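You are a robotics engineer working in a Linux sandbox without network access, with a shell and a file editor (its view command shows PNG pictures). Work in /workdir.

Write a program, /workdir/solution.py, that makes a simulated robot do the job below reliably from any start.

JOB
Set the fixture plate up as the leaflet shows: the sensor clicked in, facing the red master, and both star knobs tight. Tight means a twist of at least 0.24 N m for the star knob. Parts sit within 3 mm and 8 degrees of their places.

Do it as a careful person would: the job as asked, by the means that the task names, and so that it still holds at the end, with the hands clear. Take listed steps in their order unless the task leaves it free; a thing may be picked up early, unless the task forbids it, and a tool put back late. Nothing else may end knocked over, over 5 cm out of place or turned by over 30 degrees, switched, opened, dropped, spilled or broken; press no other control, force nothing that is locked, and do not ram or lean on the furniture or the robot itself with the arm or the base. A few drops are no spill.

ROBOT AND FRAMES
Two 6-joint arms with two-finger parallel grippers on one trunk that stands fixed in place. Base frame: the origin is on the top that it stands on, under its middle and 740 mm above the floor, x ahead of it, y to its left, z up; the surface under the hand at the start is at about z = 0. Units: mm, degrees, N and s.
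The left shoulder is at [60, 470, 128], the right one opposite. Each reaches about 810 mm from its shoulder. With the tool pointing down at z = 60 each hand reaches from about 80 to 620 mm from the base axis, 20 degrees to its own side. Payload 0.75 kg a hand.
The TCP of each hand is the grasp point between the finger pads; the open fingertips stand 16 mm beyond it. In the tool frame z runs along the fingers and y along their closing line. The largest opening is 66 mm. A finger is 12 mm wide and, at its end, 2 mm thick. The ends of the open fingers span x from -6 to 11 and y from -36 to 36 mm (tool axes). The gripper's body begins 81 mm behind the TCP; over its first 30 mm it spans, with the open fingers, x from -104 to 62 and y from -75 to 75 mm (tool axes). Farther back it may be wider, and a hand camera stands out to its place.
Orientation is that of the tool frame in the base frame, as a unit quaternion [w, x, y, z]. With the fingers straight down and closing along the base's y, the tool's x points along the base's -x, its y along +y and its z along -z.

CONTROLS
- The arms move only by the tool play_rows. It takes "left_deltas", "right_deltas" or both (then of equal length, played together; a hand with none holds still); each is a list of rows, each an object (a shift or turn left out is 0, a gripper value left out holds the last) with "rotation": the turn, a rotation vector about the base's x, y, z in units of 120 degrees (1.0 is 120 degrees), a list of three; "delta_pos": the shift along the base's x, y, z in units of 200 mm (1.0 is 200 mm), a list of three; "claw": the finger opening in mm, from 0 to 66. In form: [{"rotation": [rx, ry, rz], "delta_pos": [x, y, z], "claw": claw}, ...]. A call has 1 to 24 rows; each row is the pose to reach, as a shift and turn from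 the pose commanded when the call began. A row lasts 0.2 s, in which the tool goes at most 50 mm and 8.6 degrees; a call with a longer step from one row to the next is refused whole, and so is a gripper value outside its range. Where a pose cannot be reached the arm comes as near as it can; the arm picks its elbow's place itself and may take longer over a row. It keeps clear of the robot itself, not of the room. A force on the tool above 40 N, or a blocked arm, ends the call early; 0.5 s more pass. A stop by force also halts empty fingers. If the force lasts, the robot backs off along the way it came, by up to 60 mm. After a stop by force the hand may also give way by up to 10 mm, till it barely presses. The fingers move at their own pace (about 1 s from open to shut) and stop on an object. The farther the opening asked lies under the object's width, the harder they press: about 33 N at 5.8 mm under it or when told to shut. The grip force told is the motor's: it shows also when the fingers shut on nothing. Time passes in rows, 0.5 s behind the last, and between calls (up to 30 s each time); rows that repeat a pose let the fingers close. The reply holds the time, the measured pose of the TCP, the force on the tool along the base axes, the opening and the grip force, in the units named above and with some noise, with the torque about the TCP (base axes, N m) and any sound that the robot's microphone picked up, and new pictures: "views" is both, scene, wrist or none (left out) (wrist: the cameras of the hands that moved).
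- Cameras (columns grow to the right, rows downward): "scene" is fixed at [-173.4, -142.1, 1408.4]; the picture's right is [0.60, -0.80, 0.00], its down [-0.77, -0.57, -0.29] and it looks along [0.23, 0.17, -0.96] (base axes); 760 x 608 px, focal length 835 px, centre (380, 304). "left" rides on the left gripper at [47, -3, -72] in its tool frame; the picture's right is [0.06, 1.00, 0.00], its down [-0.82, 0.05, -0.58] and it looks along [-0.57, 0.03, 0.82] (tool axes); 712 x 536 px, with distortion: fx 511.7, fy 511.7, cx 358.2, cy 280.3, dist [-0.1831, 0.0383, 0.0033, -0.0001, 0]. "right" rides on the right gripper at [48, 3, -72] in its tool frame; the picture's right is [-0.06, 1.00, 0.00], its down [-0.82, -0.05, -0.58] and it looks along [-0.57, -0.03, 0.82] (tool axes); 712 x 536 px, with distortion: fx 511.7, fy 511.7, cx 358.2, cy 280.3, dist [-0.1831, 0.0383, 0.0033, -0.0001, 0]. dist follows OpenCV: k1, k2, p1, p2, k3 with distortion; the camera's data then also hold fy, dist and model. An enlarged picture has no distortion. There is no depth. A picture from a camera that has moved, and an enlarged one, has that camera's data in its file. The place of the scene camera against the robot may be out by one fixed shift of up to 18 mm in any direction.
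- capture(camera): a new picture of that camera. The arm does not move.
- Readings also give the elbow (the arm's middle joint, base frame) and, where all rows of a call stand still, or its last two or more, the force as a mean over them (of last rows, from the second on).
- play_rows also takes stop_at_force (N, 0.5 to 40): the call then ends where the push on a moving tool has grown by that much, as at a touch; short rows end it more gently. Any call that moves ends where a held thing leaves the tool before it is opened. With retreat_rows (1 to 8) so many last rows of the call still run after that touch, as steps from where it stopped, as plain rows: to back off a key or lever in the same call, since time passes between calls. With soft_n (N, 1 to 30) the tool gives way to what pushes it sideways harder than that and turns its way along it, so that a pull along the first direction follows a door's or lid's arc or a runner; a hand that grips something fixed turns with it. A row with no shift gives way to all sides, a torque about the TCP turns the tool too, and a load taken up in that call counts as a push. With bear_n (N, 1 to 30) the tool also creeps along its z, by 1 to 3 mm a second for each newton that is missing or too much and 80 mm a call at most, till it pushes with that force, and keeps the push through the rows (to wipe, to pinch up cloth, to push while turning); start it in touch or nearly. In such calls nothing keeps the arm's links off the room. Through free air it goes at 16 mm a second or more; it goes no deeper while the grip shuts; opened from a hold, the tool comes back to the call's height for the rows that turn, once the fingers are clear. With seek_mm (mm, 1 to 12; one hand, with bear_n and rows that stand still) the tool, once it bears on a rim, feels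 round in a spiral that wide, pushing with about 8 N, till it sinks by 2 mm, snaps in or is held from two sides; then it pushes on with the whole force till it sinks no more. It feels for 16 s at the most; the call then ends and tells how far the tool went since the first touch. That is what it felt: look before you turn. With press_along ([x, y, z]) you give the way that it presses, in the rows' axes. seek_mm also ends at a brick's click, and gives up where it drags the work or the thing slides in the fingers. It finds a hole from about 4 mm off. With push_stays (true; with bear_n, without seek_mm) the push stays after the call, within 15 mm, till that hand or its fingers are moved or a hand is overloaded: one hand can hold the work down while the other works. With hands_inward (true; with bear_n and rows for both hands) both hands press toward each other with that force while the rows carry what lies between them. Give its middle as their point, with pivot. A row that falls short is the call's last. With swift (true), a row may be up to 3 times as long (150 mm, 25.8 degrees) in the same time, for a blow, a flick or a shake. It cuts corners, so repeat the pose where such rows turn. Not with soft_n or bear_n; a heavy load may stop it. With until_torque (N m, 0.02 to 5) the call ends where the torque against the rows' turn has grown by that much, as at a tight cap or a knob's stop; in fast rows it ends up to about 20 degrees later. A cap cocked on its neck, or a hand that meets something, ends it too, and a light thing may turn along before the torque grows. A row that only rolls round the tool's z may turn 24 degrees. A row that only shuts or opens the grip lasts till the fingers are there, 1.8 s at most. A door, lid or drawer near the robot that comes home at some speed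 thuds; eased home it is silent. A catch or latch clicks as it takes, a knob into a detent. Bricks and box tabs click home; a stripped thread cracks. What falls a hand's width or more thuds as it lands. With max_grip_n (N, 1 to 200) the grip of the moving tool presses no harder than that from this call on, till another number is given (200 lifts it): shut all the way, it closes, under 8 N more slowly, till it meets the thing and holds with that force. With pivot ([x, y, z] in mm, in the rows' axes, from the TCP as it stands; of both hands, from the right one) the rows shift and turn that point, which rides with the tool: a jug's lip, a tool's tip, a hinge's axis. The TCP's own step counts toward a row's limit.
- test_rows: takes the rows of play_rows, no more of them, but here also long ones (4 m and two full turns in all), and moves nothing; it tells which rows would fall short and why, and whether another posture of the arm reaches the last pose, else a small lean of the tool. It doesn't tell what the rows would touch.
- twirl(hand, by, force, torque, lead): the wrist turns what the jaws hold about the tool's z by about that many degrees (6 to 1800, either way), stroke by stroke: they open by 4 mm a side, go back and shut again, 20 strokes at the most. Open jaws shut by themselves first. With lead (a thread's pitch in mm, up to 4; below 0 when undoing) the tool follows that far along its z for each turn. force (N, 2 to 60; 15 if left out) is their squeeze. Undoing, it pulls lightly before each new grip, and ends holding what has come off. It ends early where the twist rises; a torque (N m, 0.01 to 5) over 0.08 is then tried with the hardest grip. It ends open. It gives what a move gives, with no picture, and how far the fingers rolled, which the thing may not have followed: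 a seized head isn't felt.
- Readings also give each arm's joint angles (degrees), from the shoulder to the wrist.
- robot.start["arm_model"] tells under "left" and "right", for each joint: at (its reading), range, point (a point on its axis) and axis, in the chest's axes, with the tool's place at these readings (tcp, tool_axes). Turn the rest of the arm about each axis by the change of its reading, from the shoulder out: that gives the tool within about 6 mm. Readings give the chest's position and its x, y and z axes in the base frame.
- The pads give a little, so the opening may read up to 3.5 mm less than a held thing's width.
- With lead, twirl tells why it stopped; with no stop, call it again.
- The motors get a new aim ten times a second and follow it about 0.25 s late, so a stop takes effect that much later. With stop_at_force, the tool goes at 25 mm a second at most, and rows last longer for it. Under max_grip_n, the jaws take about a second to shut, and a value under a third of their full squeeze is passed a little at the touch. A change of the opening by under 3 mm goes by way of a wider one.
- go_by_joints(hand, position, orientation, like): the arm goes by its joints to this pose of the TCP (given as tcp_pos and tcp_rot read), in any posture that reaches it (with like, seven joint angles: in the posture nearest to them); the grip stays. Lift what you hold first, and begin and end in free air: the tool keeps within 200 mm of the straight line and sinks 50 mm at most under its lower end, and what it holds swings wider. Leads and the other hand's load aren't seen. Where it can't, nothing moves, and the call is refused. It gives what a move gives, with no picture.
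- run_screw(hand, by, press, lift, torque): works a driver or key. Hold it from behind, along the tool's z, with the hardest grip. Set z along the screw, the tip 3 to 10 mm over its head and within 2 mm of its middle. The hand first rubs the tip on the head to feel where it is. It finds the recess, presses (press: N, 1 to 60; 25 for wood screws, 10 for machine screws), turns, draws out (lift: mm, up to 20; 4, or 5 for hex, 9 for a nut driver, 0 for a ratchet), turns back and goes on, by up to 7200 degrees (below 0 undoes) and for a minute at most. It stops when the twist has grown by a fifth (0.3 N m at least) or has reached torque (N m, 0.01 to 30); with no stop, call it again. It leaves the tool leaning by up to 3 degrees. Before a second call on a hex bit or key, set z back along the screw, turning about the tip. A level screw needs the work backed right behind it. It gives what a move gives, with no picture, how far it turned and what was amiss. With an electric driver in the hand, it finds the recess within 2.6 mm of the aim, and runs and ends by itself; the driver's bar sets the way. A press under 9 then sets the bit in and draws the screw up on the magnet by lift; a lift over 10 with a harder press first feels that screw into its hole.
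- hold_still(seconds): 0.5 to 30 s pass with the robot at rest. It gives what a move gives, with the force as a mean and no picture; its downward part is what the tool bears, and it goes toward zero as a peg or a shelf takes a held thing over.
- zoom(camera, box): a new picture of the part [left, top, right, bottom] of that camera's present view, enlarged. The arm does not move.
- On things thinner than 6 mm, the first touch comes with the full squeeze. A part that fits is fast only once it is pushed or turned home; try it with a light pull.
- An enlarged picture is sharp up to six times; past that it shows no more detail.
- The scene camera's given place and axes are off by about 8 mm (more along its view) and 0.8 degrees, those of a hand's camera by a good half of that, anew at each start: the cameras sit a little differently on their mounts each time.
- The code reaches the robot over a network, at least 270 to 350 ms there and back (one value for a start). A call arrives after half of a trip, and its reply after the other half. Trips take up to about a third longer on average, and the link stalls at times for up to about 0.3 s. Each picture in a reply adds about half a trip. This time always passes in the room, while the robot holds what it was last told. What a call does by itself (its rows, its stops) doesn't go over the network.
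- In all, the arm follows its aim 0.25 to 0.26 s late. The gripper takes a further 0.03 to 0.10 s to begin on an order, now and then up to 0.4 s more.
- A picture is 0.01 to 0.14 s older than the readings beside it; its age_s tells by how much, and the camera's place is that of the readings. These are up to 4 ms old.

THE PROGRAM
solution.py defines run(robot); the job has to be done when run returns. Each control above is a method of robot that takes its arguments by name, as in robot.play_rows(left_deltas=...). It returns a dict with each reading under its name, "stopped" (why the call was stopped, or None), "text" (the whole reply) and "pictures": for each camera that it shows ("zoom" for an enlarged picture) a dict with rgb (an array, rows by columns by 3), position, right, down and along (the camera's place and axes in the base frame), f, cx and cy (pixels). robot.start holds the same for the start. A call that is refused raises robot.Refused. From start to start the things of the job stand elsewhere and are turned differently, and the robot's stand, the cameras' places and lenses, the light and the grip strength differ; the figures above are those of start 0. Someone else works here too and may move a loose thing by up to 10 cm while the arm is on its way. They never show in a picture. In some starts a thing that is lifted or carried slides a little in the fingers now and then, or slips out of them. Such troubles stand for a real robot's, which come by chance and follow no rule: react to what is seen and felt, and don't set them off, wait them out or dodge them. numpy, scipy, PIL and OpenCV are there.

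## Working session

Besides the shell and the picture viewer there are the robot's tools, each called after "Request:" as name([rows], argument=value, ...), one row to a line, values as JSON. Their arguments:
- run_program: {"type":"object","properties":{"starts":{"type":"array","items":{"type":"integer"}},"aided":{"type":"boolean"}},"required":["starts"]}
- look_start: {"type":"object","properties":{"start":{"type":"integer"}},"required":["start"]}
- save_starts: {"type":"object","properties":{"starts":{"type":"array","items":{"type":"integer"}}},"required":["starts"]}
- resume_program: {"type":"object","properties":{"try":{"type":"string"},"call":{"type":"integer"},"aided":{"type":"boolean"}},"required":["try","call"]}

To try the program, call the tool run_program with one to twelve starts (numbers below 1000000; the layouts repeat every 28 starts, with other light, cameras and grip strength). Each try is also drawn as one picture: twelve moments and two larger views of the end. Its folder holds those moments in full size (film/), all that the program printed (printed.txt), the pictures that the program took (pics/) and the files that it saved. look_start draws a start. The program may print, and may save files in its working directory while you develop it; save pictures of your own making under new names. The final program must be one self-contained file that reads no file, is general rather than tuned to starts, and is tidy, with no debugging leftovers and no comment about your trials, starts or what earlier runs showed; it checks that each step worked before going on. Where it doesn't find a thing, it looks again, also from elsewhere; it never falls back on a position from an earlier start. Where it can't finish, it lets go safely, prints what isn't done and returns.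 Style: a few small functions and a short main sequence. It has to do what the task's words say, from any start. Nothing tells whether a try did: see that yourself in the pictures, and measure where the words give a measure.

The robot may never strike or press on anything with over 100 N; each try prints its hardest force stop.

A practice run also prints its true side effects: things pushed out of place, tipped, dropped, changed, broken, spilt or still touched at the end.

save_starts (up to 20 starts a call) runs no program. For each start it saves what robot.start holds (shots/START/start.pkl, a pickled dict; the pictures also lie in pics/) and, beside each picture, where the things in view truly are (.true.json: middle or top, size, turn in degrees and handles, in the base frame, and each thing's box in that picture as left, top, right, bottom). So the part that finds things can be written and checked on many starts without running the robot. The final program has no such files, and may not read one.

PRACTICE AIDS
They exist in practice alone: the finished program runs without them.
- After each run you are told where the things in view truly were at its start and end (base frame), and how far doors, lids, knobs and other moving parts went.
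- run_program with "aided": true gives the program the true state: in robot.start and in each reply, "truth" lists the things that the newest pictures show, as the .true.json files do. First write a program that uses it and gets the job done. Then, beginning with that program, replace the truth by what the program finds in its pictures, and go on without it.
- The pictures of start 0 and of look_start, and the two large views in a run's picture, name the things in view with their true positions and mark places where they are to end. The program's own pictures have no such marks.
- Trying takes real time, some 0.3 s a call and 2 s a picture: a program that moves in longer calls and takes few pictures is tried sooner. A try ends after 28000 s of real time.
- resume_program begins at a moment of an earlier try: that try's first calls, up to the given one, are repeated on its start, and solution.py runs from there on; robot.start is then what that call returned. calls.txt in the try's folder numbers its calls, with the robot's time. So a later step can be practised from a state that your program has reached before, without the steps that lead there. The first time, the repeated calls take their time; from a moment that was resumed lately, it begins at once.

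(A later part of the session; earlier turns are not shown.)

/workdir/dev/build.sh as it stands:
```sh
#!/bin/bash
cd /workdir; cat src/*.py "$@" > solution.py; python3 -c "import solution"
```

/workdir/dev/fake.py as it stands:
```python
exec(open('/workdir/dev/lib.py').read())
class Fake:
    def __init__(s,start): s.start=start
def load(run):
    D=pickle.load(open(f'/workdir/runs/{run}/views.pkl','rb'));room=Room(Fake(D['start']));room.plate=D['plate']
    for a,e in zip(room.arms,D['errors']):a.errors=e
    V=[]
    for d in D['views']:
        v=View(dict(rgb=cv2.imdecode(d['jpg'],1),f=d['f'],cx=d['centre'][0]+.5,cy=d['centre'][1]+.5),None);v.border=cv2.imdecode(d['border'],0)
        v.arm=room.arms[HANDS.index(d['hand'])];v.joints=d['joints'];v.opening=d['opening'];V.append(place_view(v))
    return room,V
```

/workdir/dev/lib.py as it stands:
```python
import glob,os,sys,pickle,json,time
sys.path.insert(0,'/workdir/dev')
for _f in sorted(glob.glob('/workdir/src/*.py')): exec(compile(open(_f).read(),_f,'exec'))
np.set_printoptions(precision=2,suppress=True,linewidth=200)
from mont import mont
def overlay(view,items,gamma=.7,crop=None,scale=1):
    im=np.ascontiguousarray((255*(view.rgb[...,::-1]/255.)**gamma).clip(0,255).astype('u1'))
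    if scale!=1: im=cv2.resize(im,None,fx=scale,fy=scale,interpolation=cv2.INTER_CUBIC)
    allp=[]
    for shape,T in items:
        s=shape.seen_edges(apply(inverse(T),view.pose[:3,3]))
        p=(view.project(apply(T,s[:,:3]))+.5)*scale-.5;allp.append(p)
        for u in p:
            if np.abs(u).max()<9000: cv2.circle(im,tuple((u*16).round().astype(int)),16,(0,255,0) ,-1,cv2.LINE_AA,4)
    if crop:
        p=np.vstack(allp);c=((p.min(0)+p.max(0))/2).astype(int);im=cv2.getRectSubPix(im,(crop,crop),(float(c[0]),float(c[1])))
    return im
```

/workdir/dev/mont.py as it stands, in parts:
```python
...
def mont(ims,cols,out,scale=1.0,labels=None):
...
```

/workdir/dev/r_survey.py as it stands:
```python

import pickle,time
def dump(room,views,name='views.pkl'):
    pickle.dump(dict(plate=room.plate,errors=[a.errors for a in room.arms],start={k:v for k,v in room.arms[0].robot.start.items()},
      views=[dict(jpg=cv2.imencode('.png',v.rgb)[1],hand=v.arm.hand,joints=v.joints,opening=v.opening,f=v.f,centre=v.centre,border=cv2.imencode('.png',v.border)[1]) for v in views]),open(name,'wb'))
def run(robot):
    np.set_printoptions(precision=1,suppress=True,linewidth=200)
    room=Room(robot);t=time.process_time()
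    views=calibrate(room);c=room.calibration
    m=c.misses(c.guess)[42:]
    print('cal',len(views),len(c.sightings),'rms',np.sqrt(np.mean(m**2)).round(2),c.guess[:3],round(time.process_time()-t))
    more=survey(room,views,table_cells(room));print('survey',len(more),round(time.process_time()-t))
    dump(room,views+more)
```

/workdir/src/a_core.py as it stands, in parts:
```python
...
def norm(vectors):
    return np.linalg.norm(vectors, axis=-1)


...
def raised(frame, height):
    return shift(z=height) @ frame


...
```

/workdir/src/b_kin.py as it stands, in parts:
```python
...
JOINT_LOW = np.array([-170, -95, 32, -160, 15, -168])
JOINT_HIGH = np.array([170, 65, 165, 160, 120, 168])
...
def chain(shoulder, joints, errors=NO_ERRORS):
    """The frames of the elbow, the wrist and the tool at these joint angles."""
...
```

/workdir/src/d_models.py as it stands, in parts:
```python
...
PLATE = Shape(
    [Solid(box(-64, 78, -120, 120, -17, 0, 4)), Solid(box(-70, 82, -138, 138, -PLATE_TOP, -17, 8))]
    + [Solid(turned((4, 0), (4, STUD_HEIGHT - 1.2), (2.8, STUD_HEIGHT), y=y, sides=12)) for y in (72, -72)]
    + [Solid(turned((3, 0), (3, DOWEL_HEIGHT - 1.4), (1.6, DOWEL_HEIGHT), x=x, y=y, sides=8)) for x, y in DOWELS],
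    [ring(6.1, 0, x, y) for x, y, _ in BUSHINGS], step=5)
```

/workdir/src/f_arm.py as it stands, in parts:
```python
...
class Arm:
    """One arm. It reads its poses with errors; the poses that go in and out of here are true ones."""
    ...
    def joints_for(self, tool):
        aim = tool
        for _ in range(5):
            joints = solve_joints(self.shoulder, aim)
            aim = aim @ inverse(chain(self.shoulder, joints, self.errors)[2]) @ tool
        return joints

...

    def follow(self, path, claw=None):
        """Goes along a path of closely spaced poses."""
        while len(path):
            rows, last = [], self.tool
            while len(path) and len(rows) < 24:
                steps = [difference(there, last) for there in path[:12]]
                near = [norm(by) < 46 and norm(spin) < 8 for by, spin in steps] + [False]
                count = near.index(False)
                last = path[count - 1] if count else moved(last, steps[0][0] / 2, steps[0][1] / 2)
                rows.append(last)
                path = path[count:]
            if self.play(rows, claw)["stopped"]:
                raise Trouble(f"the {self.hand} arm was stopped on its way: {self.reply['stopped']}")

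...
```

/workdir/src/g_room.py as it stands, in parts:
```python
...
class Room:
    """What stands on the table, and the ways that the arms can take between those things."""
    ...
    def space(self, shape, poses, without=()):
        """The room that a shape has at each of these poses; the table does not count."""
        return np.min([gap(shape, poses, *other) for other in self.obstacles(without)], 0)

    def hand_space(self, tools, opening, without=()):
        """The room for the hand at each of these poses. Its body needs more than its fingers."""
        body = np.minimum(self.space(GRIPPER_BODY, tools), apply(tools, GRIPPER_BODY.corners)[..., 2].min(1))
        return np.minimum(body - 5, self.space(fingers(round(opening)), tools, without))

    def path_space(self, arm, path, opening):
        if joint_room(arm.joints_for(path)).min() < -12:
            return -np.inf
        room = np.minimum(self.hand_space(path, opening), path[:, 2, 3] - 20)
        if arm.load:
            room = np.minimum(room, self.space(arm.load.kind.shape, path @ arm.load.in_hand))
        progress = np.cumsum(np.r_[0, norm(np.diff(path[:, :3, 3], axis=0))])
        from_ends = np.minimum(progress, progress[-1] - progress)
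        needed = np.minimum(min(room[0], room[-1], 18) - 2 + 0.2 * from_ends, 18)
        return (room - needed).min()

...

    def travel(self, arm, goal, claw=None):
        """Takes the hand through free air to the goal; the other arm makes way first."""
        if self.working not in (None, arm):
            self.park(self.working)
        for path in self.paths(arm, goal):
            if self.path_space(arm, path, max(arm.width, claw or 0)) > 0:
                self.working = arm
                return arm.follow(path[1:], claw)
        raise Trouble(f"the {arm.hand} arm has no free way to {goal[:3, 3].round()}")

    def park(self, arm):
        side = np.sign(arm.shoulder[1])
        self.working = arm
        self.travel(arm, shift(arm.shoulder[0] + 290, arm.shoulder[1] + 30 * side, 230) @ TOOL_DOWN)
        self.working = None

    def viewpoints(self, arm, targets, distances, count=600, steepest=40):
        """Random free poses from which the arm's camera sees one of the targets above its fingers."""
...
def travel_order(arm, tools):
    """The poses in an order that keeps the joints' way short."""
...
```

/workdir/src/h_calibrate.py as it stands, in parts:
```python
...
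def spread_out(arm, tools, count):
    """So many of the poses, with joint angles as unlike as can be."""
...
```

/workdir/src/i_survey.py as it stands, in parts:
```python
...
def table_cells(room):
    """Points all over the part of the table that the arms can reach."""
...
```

Request:
run_program(starts=[0,3,5,7,13,42,30,37])

```text
start 0: the program crashed; ended at 37 s after 16 calls; force stops 0; side effects: none; picture: runs/013_start0/film.png
truly, at the start (base frame, mm): rest pin middle [171.0, 34.0, 12.0], turned 150.0 degrees; rest pin middle [300.0, 328.0, 12.0], turned -37.0 degrees; rest pin middle [421.0, 122.0, 12.0], turned 123.0 degrees; heel post middle [144.0, 332.0, 27.0], turned -8.0 degrees; heel post middle [217.0, 62.0, 27.0], turned 45.0 degrees; orange corner locator middle [365.0, 232.0, 12.0], turned -130.0 degrees; blue corner locator middle [437.0, -42.0, 12.0], turned -150.0 degrees; blue corner locator middle [403.0, 315.0, 12.0], turned 99.0 degrees; blue corner locator middle [470.0, 85.0, 12.0], turned -4.0 degrees; sensor holder middle [219.0, 493.0, 14.0], turned 94.0 degrees; setting master middle [224.0, -361.0, 26.0], turned 18.0 degrees; clamp strap middle [197.0, -159.0, 6.0], turned -86.0 degrees; clamp strap middle [92.0, -111.0, 6.0], turned -46.0 degrees; part sensor middle [252.0, 429.0, 21.0], turned -165.0 degrees; star knob middle [267.0, -183.0, 13.0], turned 6.0 degrees; star knob middle [480.0, -255.0, 13.0], turned 180.0 degrees
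truly, at the end (base frame, mm): rest pin middle [171.0, 34.0, 12.0], turned 150.0 degrees; rest pin middle [300.0, 328.0, 12.0], turned -37.0 degrees; rest pin middle [421.0, 122.0, 12.0], turned 123.0 degrees; heel post middle [144.0, 332.0, 27.0], turned -8.0 degrees; heel post middle [217.0, 62.0, 27.0], turned 45.0 degrees; orange corner locator middle [365.0, 232.0, 12.0], turned -130.0 degrees; blue corner locator middle [437.0, -42.0, 12.0], turned -150.0 degrees; blue corner locator middle [403.0, 315.0, 12.0], turned 99.0 degrees; blue corner locator middle [470.0, 85.0, 12.0], turned -4.0 degrees; sensor holder middle [219.0, 493.0, 14.0], turned 94.0 degrees; setting master middle [224.0, -361.0, 26.0], turned 18.0 degrees; clamp strap middle [197.0, -159.0, 6.0], turned -86.0 degrees; clamp strap middle [92.0, -111.0, 6.0], turned -46.0 degrees; part sensor middle [252.0, 429.0, 21.0], turned -165.0 degrees; star knob middle [267.0, -183.0, 13.0], turned 6.0 degrees; star knob middle [480.0, -255.0, 13.0], turned 180.0 degrees
Traceback (most recent call last):
  File "solution.py", line 780, in run
    views=calibrate(room);c=room.calibration
  File "solution.py", line 721, in calibrate
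    sight(arm, tool)
    ~~~~~^^^^^^^^^^^
  File "solution.py", line 705, in sight
    views.append(room.look_from(arm, tool))
                 ~~~~~~~~~~~~~~^^^^^^^^^^^
  File "solution.py", line 585, in look_from
    self.travel(arm, tool, OPEN)
    ~~~~~~~~~~~^^^^^^^^^^^^^^^^^
  File "solution.py", line 566, in travel
    raise Trouble(f"the {arm.hand} arm has no free way to {goal[:3, 3].round()}")
<run_path>.Trouble: the left arm has no free way to [232. -13. 185.]

start 3: the program crashed; ended at 117 s after 47 calls; force stops 0; side effects: none; picture: runs/013_start3/film.png
truly, at the start (base frame, mm): rest pin middle [409.0, 198.0, 12.0], turned -130.0 degrees; rest pin middle [192.0, 488.0, 12.0], turned -101.0 degrees; rest pin middle [153.0, 55.0, 12.0], turned -104.0 degrees; heel post middle [242.0, 211.0, 12.0], turned 7.0 degrees; heel post middle [205.0, 112.0, 27.0], turned 118.0 degrees; orange corner locator middle [105.0, 78.0, 12.0], turned -142.0 degrees; blue corner locator middle [459.0, 5.0, 12.0], turned 124.0 degrees; blue corner locator middle [342.0, 323.0, 12.0], turned 137.0 degrees; blue corner locator middle [405.0, 483.0, 12.0], turned 119.0 degrees; sensor holder middle [76.0, 325.0, 14.0], turned -33.0 degrees; setting master middle [523.0, -201.0, 26.0], turned 144.0 degrees; clamp strap middle [268.0, -131.0, 6.0], turned 6.0 degrees; part sensor middle [294.0, 210.0, 21.0], turned -95.0 degrees; star knob middle [394.0, -151.0, 13.0], turned 51.0 degrees; star knob middle [26.0, -238.0, 13.0], turned -101.0 degrees; pin rack middle [241.0, 339.0, 9.0], turned -87.0 degrees
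truly, at the end (base frame, mm): rest pin middle [409.0, 198.0, 12.0], turned -130.0 degrees; rest pin middle [192.0, 488.0, 12.0], turned -101.0 degrees; rest pin middle [153.0, 55.0, 12.0], turned -104.0 degrees; heel post middle [242.0, 211.0, 12.0], turned 7.0 degrees; heel post middle [205.0, 112.0, 27.0], turned 118.0 degrees; orange corner locator middle [105.0, 78.0, 12.0], turned -142.0 degrees; blue corner locator middle [459.0, 5.0, 12.0], turned 124.0 degrees; blue corner locator middle [342.0, 323.0, 12.0], turned 137.0 degrees; blue corner locator middle [405.0, 483.0, 12.0], turned 119.0 degrees; sensor holder middle [76.0, 325.0, 14.0], turned -33.0 degrees; setting master middle [523.0, -201.0, 26.0], turned 144.0 degrees; clamp strap middle [268.0, -131.0, 6.0], turned 6.0 degrees; clamp strap middle [223.0, -319.0, 6.0], turned -96.0 degrees; part sensor middle [294.0, 210.0, 21.0], turned -95.0 degrees; star knob middle [394.0, -151.0, 13.0], turned 51.0 degrees; star knob middle [26.0, -238.0, 13.0], turned -101.0 degrees
Traceback (most recent call last):
  File "solution.py", line 780, in run
    views=calibrate(room);c=room.calibration
  File "solution.py", line 721, in calibrate
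    sight(arm, tool)
    ~~~~~^^^^^^^^^^^
  File "solution.py", line 705, in sight
    views.append(room.look_from(arm, tool))
                 ~~~~~~~~~~~~~~^^^^^^^^^^^
  File "solution.py", line 585, in look_from
    self.travel(arm, tool, OPEN)
    ~~~~~~~~~~~^^^^^^^^^^^^^^^^^
  File "solution.py", line 566, in travel
    raise Trouble(f"the {arm.hand} arm has no free way to {goal[:3, 3].round()}")
<run_path>.Trouble: the right arm has no free way to [242. -30. 247.]

start 5: the program ran to its end; ended at 233 s after 101 calls; force stops 0; side effects: none; picture: runs/013_start5/film.png
truly, at the start (base frame, mm): rest pin middle [290.0, 129.0, 12.0], turned -8.0 degrees; rest pin middle [426.0, 76.0, 12.0], turned 77.0 degrees; rest pin middle [167.0, -116.0, 12.0], turned -100.0 degrees; heel post middle [222.0, 71.0, 13.0], turned 50.0 degrees; heel post middle [282.0, 286.0, 27.0], turned 65.0 degrees; orange corner locator middle [150.0, -3.0, 12.0], turned -35.0 degrees; blue corner locator middle [422.0, -107.0, 12.0], turned 69.0 degrees; blue corner locator middle [420.0, 152.0, 12.0], turned -8.0 degrees; blue corner locator middle [435.0, 22.0, 12.0], turned 165.0 degrees; sensor holder middle [124.0, 340.0, 14.0], turned -95.0 degrees; setting master middle [410.0, -331.0, 26.0], turned -28.0 degrees; clamp strap middle [245.0, -474.0, 6.0], turned -29.0 degrees; clamp strap middle [275.0, -300.0, 6.0], turned 152.0 degrees; part sensor middle [304.0, 93.0, 21.0], turned -91.0 degrees; star knob middle [176.0, -335.0, 13.0], turned 34.0 degrees; star knob middle [117.0, -169.0, 13.0], turned 174.0 degrees
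truly, at the end (base frame, mm): rest pin middle [290.0, 129.0, 12.0], turned -8.0 degrees; rest pin middle [426.0, 76.0, 12.0], turned 77.0 degrees; rest pin middle [167.0, -116.0, 12.0], turned -100.0 degrees; heel post middle [222.0, 71.0, 13.0], turned 50.0 degrees; heel post middle [282.0, 286.0, 27.0], turned 65.0 degrees; orange corner locator middle [150.0, -3.0, 12.0], turned -35.0 degrees; blue corner locator middle [422.0, -107.0, 12.0], turned 69.0 degrees; blue corner locator middle [420.0, 152.0, 12.0], turned -8.0 degrees; blue corner locator middle [435.0, 22.0, 12.0], turned 165.0 degrees; sensor holder middle [124.0, 340.0, 14.0], turned -95.0 degrees; setting master middle [410.0, -331.0, 26.0], turned -28.0 degrees; clamp strap middle [245.0, -474.0, 6.0], turned -29.0 degrees; clamp strap middle [275.0, -300.0, 6.0], turned 152.0 degrees; part sensor middle [304.0, 93.0, 21.0], turned -91.0 degrees; star knob middle [176.0, -335.0, 13.0], turned 34.0 degrees; star knob middle [117.0, -169.0, 13.0], turned 174.0 degrees
cal 24 24 rms 0.77 [299.1 -95.9   0.2] 21
survey 22 26

start 7: the program crashed; ended at 2 s after 1 calls; force stops 0; side effects: none; picture: runs/013_start7/film.png
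truly, at the start (base frame, mm): rest pin middle [430.0, 320.0, 12.0], turned 154.0 degrees; rest pin middle [268.0, 187.0, 12.0], turned 15.0 degrees; rest pin middle [355.0, 448.0, 12.0], turned 172.0 degrees; heel post middle [216.0, 65.0, 27.0], turned 180.0 degrees; heel post middle [209.0, 144.0, 27.0], turned 160.0 degrees; orange corner locator middle [130.0, 122.0, 12.0], turned -48.0 degrees; blue corner locator middle [129.0, 27.0, 12.0], turned 97.0 degrees; blue corner locator middle [274.0, 433.0, 12.0], turned -61.0 degrees; blue corner locator middle [155.0, 267.0, 12.0], turned -144.0 degrees; sensor holder middle [320.0, 343.0, 14.0], turned -157.0 degrees; setting master middle [478.0, -282.0, 26.0], turned -76.0 degrees; clamp strap middle [114.0, -263.0, 6.0], turned -173.0 degrees; clamp strap middle [432.0, 95.0, 6.0], turned 51.0 degrees; part sensor middle [211.0, -12.0, 21.0], turned 132.0 degrees; star knob middle [198.0, -312.0, 13.0], turned -137.0 degrees; star knob middle [298.0, -248.0, 13.0], turned 88.0 degrees
truly, at the end (base frame, mm): rest pin middle [430.0, 320.0, 12.0], turned 154.0 degrees; rest pin middle [268.0, 187.0, 12.0], turned 15.0 degrees; rest pin middle [355.0, 448.0, 12.0], turned 172.0 degrees; heel post middle [216.0, 65.0, 27.0], turned 180.0 degrees; heel post middle [209.0, 144.0, 27.0], turned 160.0 degrees; orange corner locator middle [130.0, 122.0, 12.0], turned -48.0 degrees; blue corner locator middle [129.0, 27.0, 12.0], turned 97.0 degrees; blue corner locator middle [274.0, 433.0, 12.0], turned -61.0 degrees; blue corner locator middle [155.0, 267.0, 12.0], turned -144.0 degrees; sensor holder middle [320.0, 343.0, 14.0], turned -157.0 degrees; setting master middle [478.0, -282.0, 26.0], turned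 -76.0 degrees; clamp strap middle [114.0, -263.0, 6.0], turned -173.0 degrees; clamp strap middle [432.0, 95.0, 6.0], turned 51.0 degrees; part sensor middle [211.0, -12.0, 21.0], turned 132.0 degrees; star knob middle [198.0, -312.0, 13.0], turned -137.0 degrees; star knob middle [298.0, -248.0, 13.0], turned 88.0 degrees
Traceback (most recent call last):
  File "solution.py", line 780, in run
    views=calibrate(room);c=room.calibration
  File "solution.py", line 709, in calibrate
    room.park(arm)
    ~~~~~~~~~^^^^^
  File "solution.py", line 571, in park
    self.travel(arm, shift(arm.shoulder[0] + 290, arm.shoulder[1] + 30 * side, 230) @ TOOL_DOWN)
    ~~~~~~~~~~~^^^^^^^^^^^^^^^^^^^^^^^^^^^^^^^^^^^^^^^^^^^^^^^^^^^^^^^^^^^^^^^^^^^^^^^^^^^^^^^^^
  File "solution.py", line 566, in travel
    raise Trouble(f"the {arm.hand} arm has no free way to {goal[:3, 3].round()}")
<run_path>.Trouble: the right arm has no free way to [ 350. -500.  230.]

start 13: the program ran to its end; ended at 246 s after 99 calls; force stops 0; side effects: none; picture: runs/013_start13/film.png
truly, at the start (base frame, mm): rest pin middle [377.0, 44.0, 12.0], turned -36.0 degrees; rest pin middle [193.0, 16.0, 12.0], turned 99.0 degrees; rest pin middle [395.0, 201.0, 12.0], turned -17.0 degrees; heel post middle [197.0, -52.0, 9.0], turned -124.0 degrees; heel post middle [64.0, 58.0, 27.0], turned 169.0 degrees; orange corner locator middle [304.0, 232.0, 12.0], turned 78.0 degrees; blue corner locator middle [281.0, 342.0, 12.0], turned -155.0 degrees; blue corner locator middle [105.0, 222.0, 12.0], turned -168.0 degrees; blue corner locator middle [127.0, 362.0, 12.0], turned -132.0 degrees; sensor holder middle [450.0, 208.0, 14.0], turned -154.0 degrees; setting master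 middle [409.0, -464.0, 26.0], turned 151.0 degrees; clamp strap middle [182.0, -289.0, 6.0], turned -57.0 degrees; clamp strap middle [203.0, -143.0, 6.0], turned 85.0 degrees; part sensor middle [149.0, -67.0, 7.0], turned 108.0 degrees; star knob middle [287.0, -251.0, 13.0], turned -44.0 degrees; star knob middle [452.0, -155.0, 13.0], turned 149.0 degrees
truly, at the end (base frame, mm): rest pin middle [377.0, 44.0, 12.0], turned -36.0 degrees; rest pin middle [193.0, 16.0, 12.0], turned 99.0 degrees; rest pin middle [395.0, 201.0, 12.0], turned -17.0 degrees; heel post middle [197.0, -52.0, 9.0], turned -124.0 degrees; heel post middle [64.0, 58.0, 27.0], turned 169.0 degrees; orange corner locator middle [304.0, 232.0, 12.0], turned 78.0 degrees; blue corner locator middle [281.0, 342.0, 12.0], turned -155.0 degrees; blue corner locator middle [105.0, 222.0, 12.0], turned -168.0 degrees; blue corner locator middle [127.0, 362.0, 12.0], turned -132.0 degrees; sensor holder middle [450.0, 208.0, 14.0], turned -154.0 degrees; setting master middle [409.0, -464.0, 26.0], turned 151.0 degrees; clamp strap middle [182.0, -289.0, 6.0], turned -57.0 degrees; clamp strap middle [203.0, -143.0, 6.0], turned 85.0 degrees; part sensor middle [149.0, -67.0, 7.0], turned 108.0 degrees; star knob middle [287.0, -251.0, 13.0], turned -44.0 degrees; star knob middle [452.0, -155.0, 13.0], turned 149.0 degrees
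cal 24 24 rms 0.65 [ 298.2 -102.1    0.2] 21
survey 20 26

start 42: the program crashed; ended at 51 s after 21 calls; force stops 0; side effects: none; picture: runs/013_start42/film.png
truly, at the start (base frame, mm): rest pin middle [428.0, 11.0, 12.0], turned 153.0 degrees; rest pin middle [392.0, 299.0, 12.0], turned -129.0 degrees; rest pin middle [287.0, 165.0, 12.0], turned 94.0 degrees; heel post middle [118.0, 175.0, 27.0], turned -84.0 degrees; heel post middle [185.0, 39.0, 27.0], turned 132.0 degrees; orange corner locator middle [419.0, 127.0, 12.0], turned 89.0 degrees; blue corner locator middle [419.0, 338.0, 12.0], turned 93.0 degrees; blue corner locator middle [249.0, 490.0, 12.0], turned 81.0 degrees; blue corner locator middle [463.0, 225.0, 12.0], turned -56.0 degrees; sensor holder middle [346.0, 492.0, 14.0], turned 162.0 degrees; setting master middle [428.0, -367.0, 26.0], turned 48.0 degrees; clamp strap middle [267.0, -177.0, 6.0], turned 147.0 degrees; clamp strap middle [274.0, -279.0, 6.0], turned 45.0 degrees; part sensor middle [463.0, 54.0, 21.0], turned -93.0 degrees; star knob middle [150.0, -15.0, 13.0], turned 134.0 degrees; star knob middle [236.0, -386.0, 13.0], turned -91.0 degrees
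truly, at the end (base frame, mm): rest pin middle [428.0, 11.0, 12.0], turned 153.0 degrees; rest pin middle [392.0, 299.0, 12.0], turned -129.0 degrees; rest pin middle [287.0, 165.0, 12.0], turned 94.0 degrees; heel post middle [185.0, 39.0, 27.0], turned 132.0 degrees; orange corner locator middle [419.0, 127.0, 12.0], turned 89.0 degrees; blue corner locator middle [419.0, 338.0, 12.0], turned 93.0 degrees; blue corner locator middle [249.0, 490.0, 12.0], turned 81.0 degrees; blue corner locator middle [463.0, 225.0, 12.0], turned -56.0 degrees; sensor holder middle [346.0, 492.0, 14.0], turned 162.0 degrees; setting master middle [428.0, -367.0, 26.0], turned 48.0 degrees; clamp strap middle [267.0, -177.0, 6.0], turned 147.0 degrees; clamp strap middle [274.0, -279.0, 6.0], turned 45.0 degrees; part sensor middle [463.0, 54.0, 21.0], turned -93.0 degrees; star knob middle [150.0, -15.0, 13.0], turned 134.0 degrees; star knob middle [236.0, -386.0, 13.0], turned -91.0 degrees; pin rack middle [320.0, 309.0, 9.0], turned -112.0 degrees
Traceback (most recent call last):
  File "solution.py", line 780, in run
    views=calibrate(room);c=room.calibration
  File "solution.py", line 721, in calibrate
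    sight(arm, tool)
    ~~~~~^^^^^^^^^^^
  File "solution.py", line 705, in sight
    views.append(room.look_from(arm, tool))
                 ~~~~~~~~~~~~~~^^^^^^^^^^^
  File "solution.py", line 585, in look_from
    self.travel(arm, tool, OPEN)
    ~~~~~~~~~~~^^^^^^^^^^^^^^^^^
  File "solution.py", line 566, in travel
    raise Trouble(f"the {arm.hand} arm has no free way to {goal[:3, 3].round()}")
<run_path>.Trouble: the left arm has no free way to [204.  49. 210.]

start 30: the program crashed; ended at 2 s after 1 calls; force stops 0; side effects: none; picture: runs/013_start30/film.png
truly, at the start (base frame, mm): rest pin middle [214.0, 24.0, 12.0], turned 87.0 degrees; rest pin middle [276.0, 403.0, 12.0], turned 21.0 degrees; rest pin middle [314.0, 355.0, 12.0], turned 103.0 degrees; heel post middle [342.0, 425.0, 27.0], turned 159.0 degrees; heel post middle [395.0, 217.0, 27.0], turned 71.0 degrees; orange corner locator middle [109.0, 360.0, 12.0], turned 180.0 degrees; blue corner locator middle [79.0, 211.0, 12.0], turned 129.0 degrees; blue corner locator middle [110.0, 28.0, 12.0], turned -149.0 degrees; blue corner locator middle [404.0, 360.0, 12.0], turned 54.0 degrees; sensor holder middle [441.0, 256.0, 14.0], turned 179.0 degrees; setting master middle [68.0, -308.0, 26.0], turned 0.0 degrees; clamp strap middle [164.0, -207.0, 6.0], turned -142.0 degrees; clamp strap middle [446.0, -348.0, 6.0], turned -90.0 degrees; part sensor middle [427.0, -44.0, 21.0], turned -132.0 degrees; star knob middle [361.0, -179.0, 13.0], turned -130.0 degrees; star knob middle [413.0, 65.0, 13.0], turned 169.0 degrees
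truly, at the end (base frame, mm): rest pin middle [214.0, 24.0, 12.0], turned 87.0 degrees; rest pin middle [276.0, 403.0, 12.0], turned 21.0 degrees; rest pin middle [314.0, 355.0, 12.0], turned 103.0 degrees; heel post middle [342.0, 425.0, 27.0], turned 159.0 degrees; heel post middle [395.0, 217.0, 27.0], turned 71.0 degrees; orange corner locator middle [109.0, 360.0, 12.0], turned 180.0 degrees; blue corner locator middle [79.0, 211.0, 12.0], turned 129.0 degrees; blue corner locator middle [110.0, 28.0, 12.0], turned -149.0 degrees; blue corner locator middle [404.0, 360.0, 12.0], turned 54.0 degrees; sensor holder middle [441.0, 256.0, 14.0], turned 179.0 degrees; setting master middle [68.0, -308.0, 26.0], turned 0.0 degrees; clamp strap middle [164.0, -207.0, 6.0], turned -142.0 degrees; clamp strap middle [446.0, -348.0, 6.0], turned -90.0 degrees; part sensor middle [427.0, -44.0, 21.0], turned -132.0 degrees; star knob middle [361.0, -179.0, 13.0], turned -130.0 degrees; star knob middle [413.0, 65.0, 13.0], turned 169.0 degrees
Traceback (most recent call last):
  File "solution.py", line 780, in run
    views=calibrate(room);c=room.calibration
  File "solution.py", line 709, in calibrate
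    room.park(arm)
    ~~~~~~~~~^^^^^
  File "solution.py", line 571, in park
    self.travel(arm, shift(arm.shoulder[0] + 290, arm.shoulder[1] + 30 * side, 230) @ TOOL_DOWN)
    ~~~~~~~~~~~^^^^^^^^^^^^^^^^^^^^^^^^^^^^^^^^^^^^^^^^^^^^^^^^^^^^^^^^^^^^^^^^^^^^^^^^^^^^^^^^^
  File "solution.py", line 566, in travel
    raise Trouble(f"the {arm.hand} arm has no free way to {goal[:3, 3].round()}")
<run_path>.Trouble: the right arm has no free way to [ 350. -500.  230.]

start 37: the program crashed; ended at 114 s after 46 calls; force stops 0; side effects: none; picture: runs/013_start37/film.png
truly, at the start (base frame, mm): rest pin middle [82.0, 338.0, 12.0], turned 99.0 degrees; rest pin middle [376.0, 234.0, 12.0], turned 93.0 degrees; rest pin middle [118.0, 310.0, 12.0], turned 6.0 degrees; heel post middle [417.0, 326.0, 27.0], turned -80.0 degrees; heel post middle [218.0, 57.0, 27.0], turned 45.0 degrees; orange corner locator middle [55.0, 220.0, 12.0], turned -142.0 degrees; blue corner locator middle [330.0, 215.0, 12.0], turned 179.0 degrees; blue corner locator middle [418.0, 168.0, 12.0], turned -152.0 degrees; blue corner locator middle [300.0, 336.0, 12.0], turned 60.0 degrees; sensor holder middle [438.0, -52.0, 14.0], turned -16.0 degrees; setting master middle [215.0, -379.0, 26.0], turned -130.0 degrees; clamp strap middle [129.0, 18.0, 6.0], turned -129.0 degrees; clamp strap middle [404.0, -249.0, 6.0], turned 58.0 degrees; part sensor middle [124.0, 142.0, 21.0], turned 102.0 degrees; star knob middle [455.0, -110.0, 13.0], turned 59.0 degrees; star knob middle [260.0, -219.0, 13.0], turned 89.0 degrees
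truly, at the end (base frame, mm): rest pin middle [82.0, 338.0, 12.0], turned 99.0 degrees; rest pin middle [376.0, 234.0, 12.0], turned 93.0 degrees; rest pin middle [118.0, 310.0, 12.0], turned 6.0 degrees; heel post middle [417.0, 326.0, 27.0], turned -80.0 degrees; heel post middle [218.0, 57.0, 27.0], turned 45.0 degrees; orange corner locator middle [55.0, 220.0, 12.0], turned -142.0 degrees; blue corner locator middle [330.0, 215.0, 12.0], turned 179.0 degrees; blue corner locator middle [418.0, 168.0, 12.0], turned -152.0 degrees; blue corner locator middle [300.0, 336.0, 12.0], turned 60.0 degrees; sensor holder middle [438.0, -52.0, 14.0], turned -16.0 degrees; setting master middle [215.0, -379.0, 26.0], turned -130.0 degrees; clamp strap middle [129.0, 18.0, 6.0], turned -129.0 degrees; clamp strap middle [404.0, -249.0, 6.0], turned 58.0 degrees; part sensor middle [124.0, 142.0, 21.0], turned 102.0 degrees; star knob middle [455.0, -110.0, 13.0], turned 59.0 degrees; star knob middle [260.0, -219.0, 13.0], turned 89.0 degrees
Traceback (most recent call last):
  File "solution.py", line 780, in run
    views=calibrate(room);c=room.calibration
  File "solution.py", line 721, in calibrate
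    sight(arm, tool)
    ~~~~~^^^^^^^^^^^
  File "solution.py", line 705, in sight
    views.append(room.look_from(arm, tool))
                 ~~~~~~~~~~~~~~^^^^^^^^^^^
  File "solution.py", line 585, in look_from
    self.travel(arm, tool, OPEN)
    ~~~~~~~~~~~^^^^^^^^^^^^^^^^^
  File "solution.py", line 566, in travel
    raise Trouble(f"the {arm.hand} arm has no free way to {goal[:3, 3].round()}")
<run_path>.Trouble: the right arm has no free way to [226. -43. 194.]
```

```bash
cd /workdir; python3 - <<'EOF'
s=open('src/g_room.py').read()
a=s.index("    def path_space(");b=s.index("    def travel(")
s=s[:a]+'''    def is_free(self, arm, path, opening):
        """Whether a path keeps well clear of everything; at its ends it may be as close as they are."""
        room = np.minimum(self.hand_space(path, opening), path[:, 2, 3] - 20)
        if arm.load:
            room = np.minimum(room, self.space(arm.load.kind.shape, path @ arm.load.in_hand))
        gone = np.cumsum(np.r_[0, norm(np.diff(path[:, :3, 3], axis=0))])
        needed = np.minimum(room[0] + 0.15 * gone, room[-1] + 0.15 * (gone[-1] - gone)) - 3
        return (room > np.minimum(needed, 16)).all()

    def paths(self, arm, goal):
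        """Ways to the goal by the joints: the direct one, then ever higher and wider ones."""
        start, end = arm.joints, arm.joints_for(goal)
        yield arm.joint_path([start, end])
        for attempt in range(200):
            stops = [arm.joints_for(raised(tool, (25, 50, 90, 140)[attempt % 4])) for tool in (arm.tool, goal)]
            stops.insert(1, np.mean(stops, 0))
            stray = self.random.normal(size=(3, 6)) * [0.1, 0.3, 0.3, 0.1, 0.3, 0.1] * min(attempt // 4 * 8, 80)
            stops = np.clip(stops + stray * [[0.4], [1], [0.4]], JOINT_LOW, JOINT_HIGH)
            yield arm.joint_path([start, *stops, end])

'''+s[b:]
s=s.replace("if self.path_space(arm, path, max(arm.width, claw or 0)) > 0:","if self.is_free(arm, path, max(arm.width, claw or 0)):")
open('src/g_room.py','w').write(s)
s=open('src/f_arm.py').read()
s=s.replace('''    def follow(''','''    def joint_path(self, stops):
        legs = [np.linspace(a, b, int((np.abs(b - a) / [1.5, 1.5, 2, 4, 3, 4]).max()) + 2)[1:]
                for a, b in zip(stops, stops[1:])]
        return chain(self.shoulder, np.vstack([stops[0], *legs]), self.errors)[2]

    def follow(''')
open('src/f_arm.py','w').write(s)
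EOF
cat > dev/t_path.py <<'EOF'
exec(open('/workdir/dev/fake.py').read())
N=[]
def follow(self,path,claw=None): self.joints=self.joints_for(path[-1])+np.random.normal(size=6)*[.2,1,1,.5,.5,.5]
Arm.follow=follow
op=Room.paths
def paths(self,arm,goal):
    N.append(0)
    for p in op(self,arm,goal): N[-1]+=1;yield p
Room.paths=paths
for s in list(range(20))+list(range(28,48)):
    room=Room(Fake(pickle.load(open(f'/workdir/shots/{s}/start.pkl','rb'))));room.random=np.random.default_rng(s)
    try:
        for arm in room.arms:room.park(arm)
        for arm in room.arms:
            for t in travel_order(arm,spread_out(arm,room.viewpoints(arm,[[290,np.random.uniform(-150,120),32]],(200,320),2500,50),11)):room.travel(arm,t)
            for t in travel_order(arm,room.viewpoints(arm,table_cells(room),(300,420),200,35)[:10]):room.travel(arm,t)
    except Trouble as e:print(s,e,arm.joints.round())
print(np.percentile(N,[50,90,99,100]),len(N))
EOF
time python3 dev/t_path.py; cat > dev/t_show.py <<'EOF'
exec(open('/workdir/dev/fake.py').read())
room,V=load(sys.argv[1]);V=V[24:]
mont([overlay(v,[(PLATE,room.plate)]+room.robot_parts,.8) for v in V],6,'tmp/a.png',.38)
EOF
python3 dev/t_show.py 013_start13
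```

```text
[ 1.    1.   19.03 92.  ] 1800
real	1m5.492s
user	1m2.228s
sys	0m0.428s
```

View /workdir/tmp/a.png

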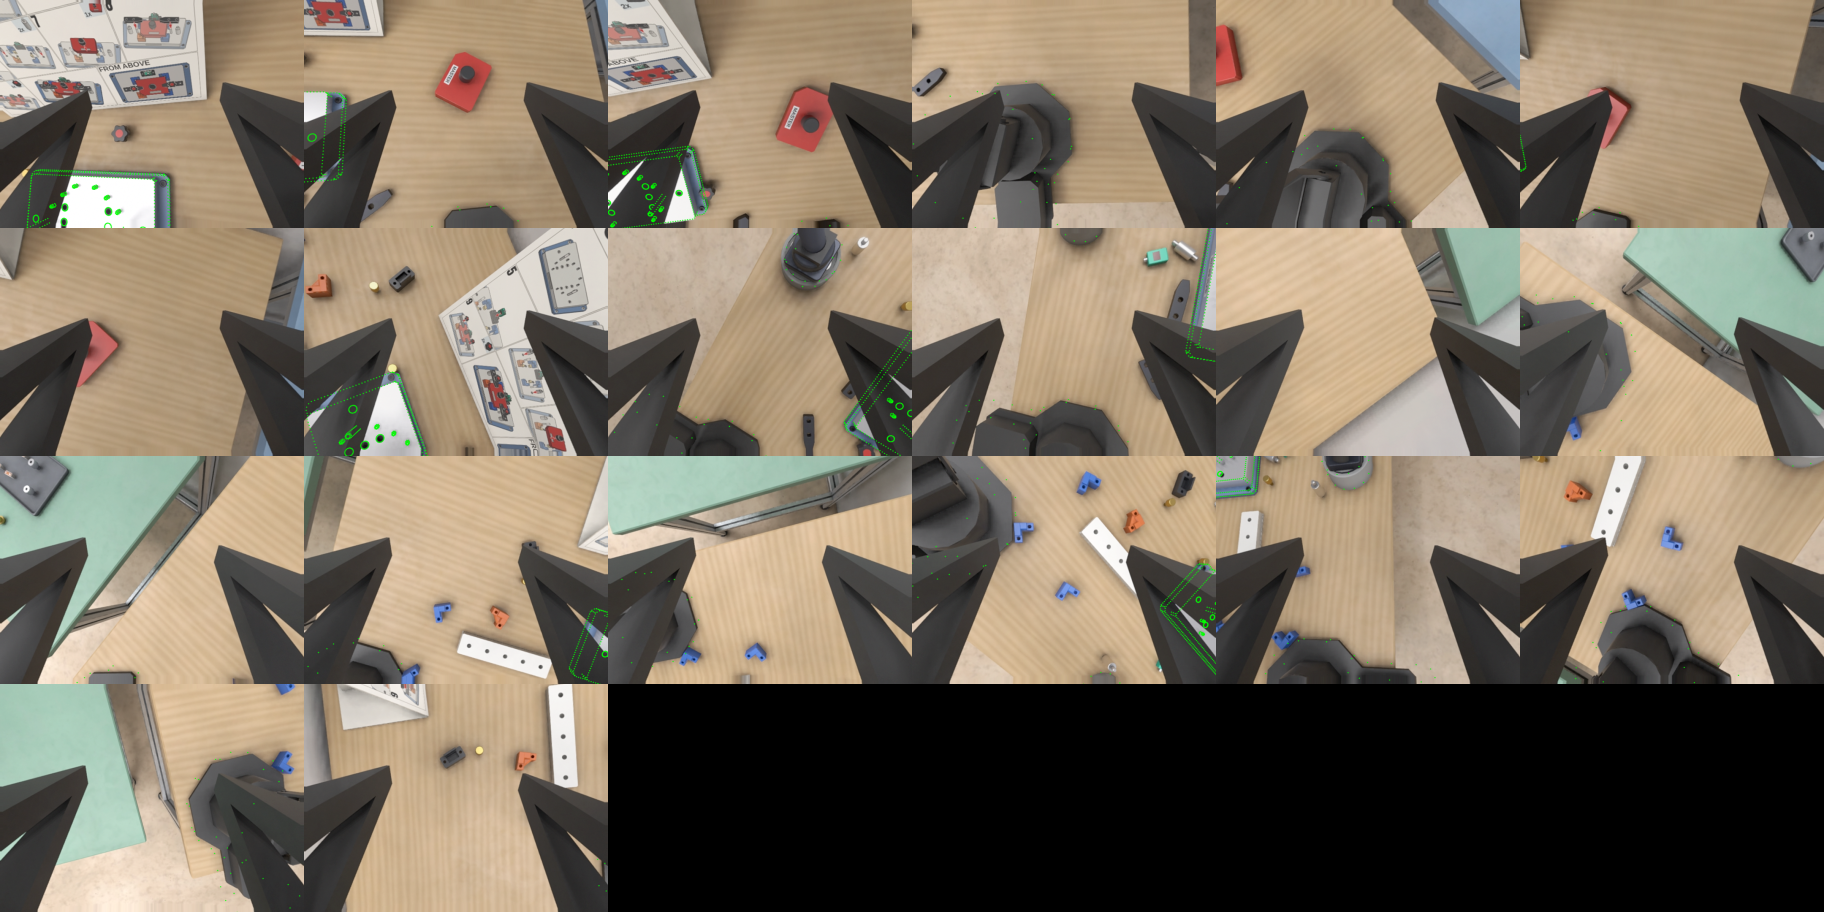

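```bash
cd /workdir; dev/build.sh dev/r_survey.py
```

```text
(no output)
```

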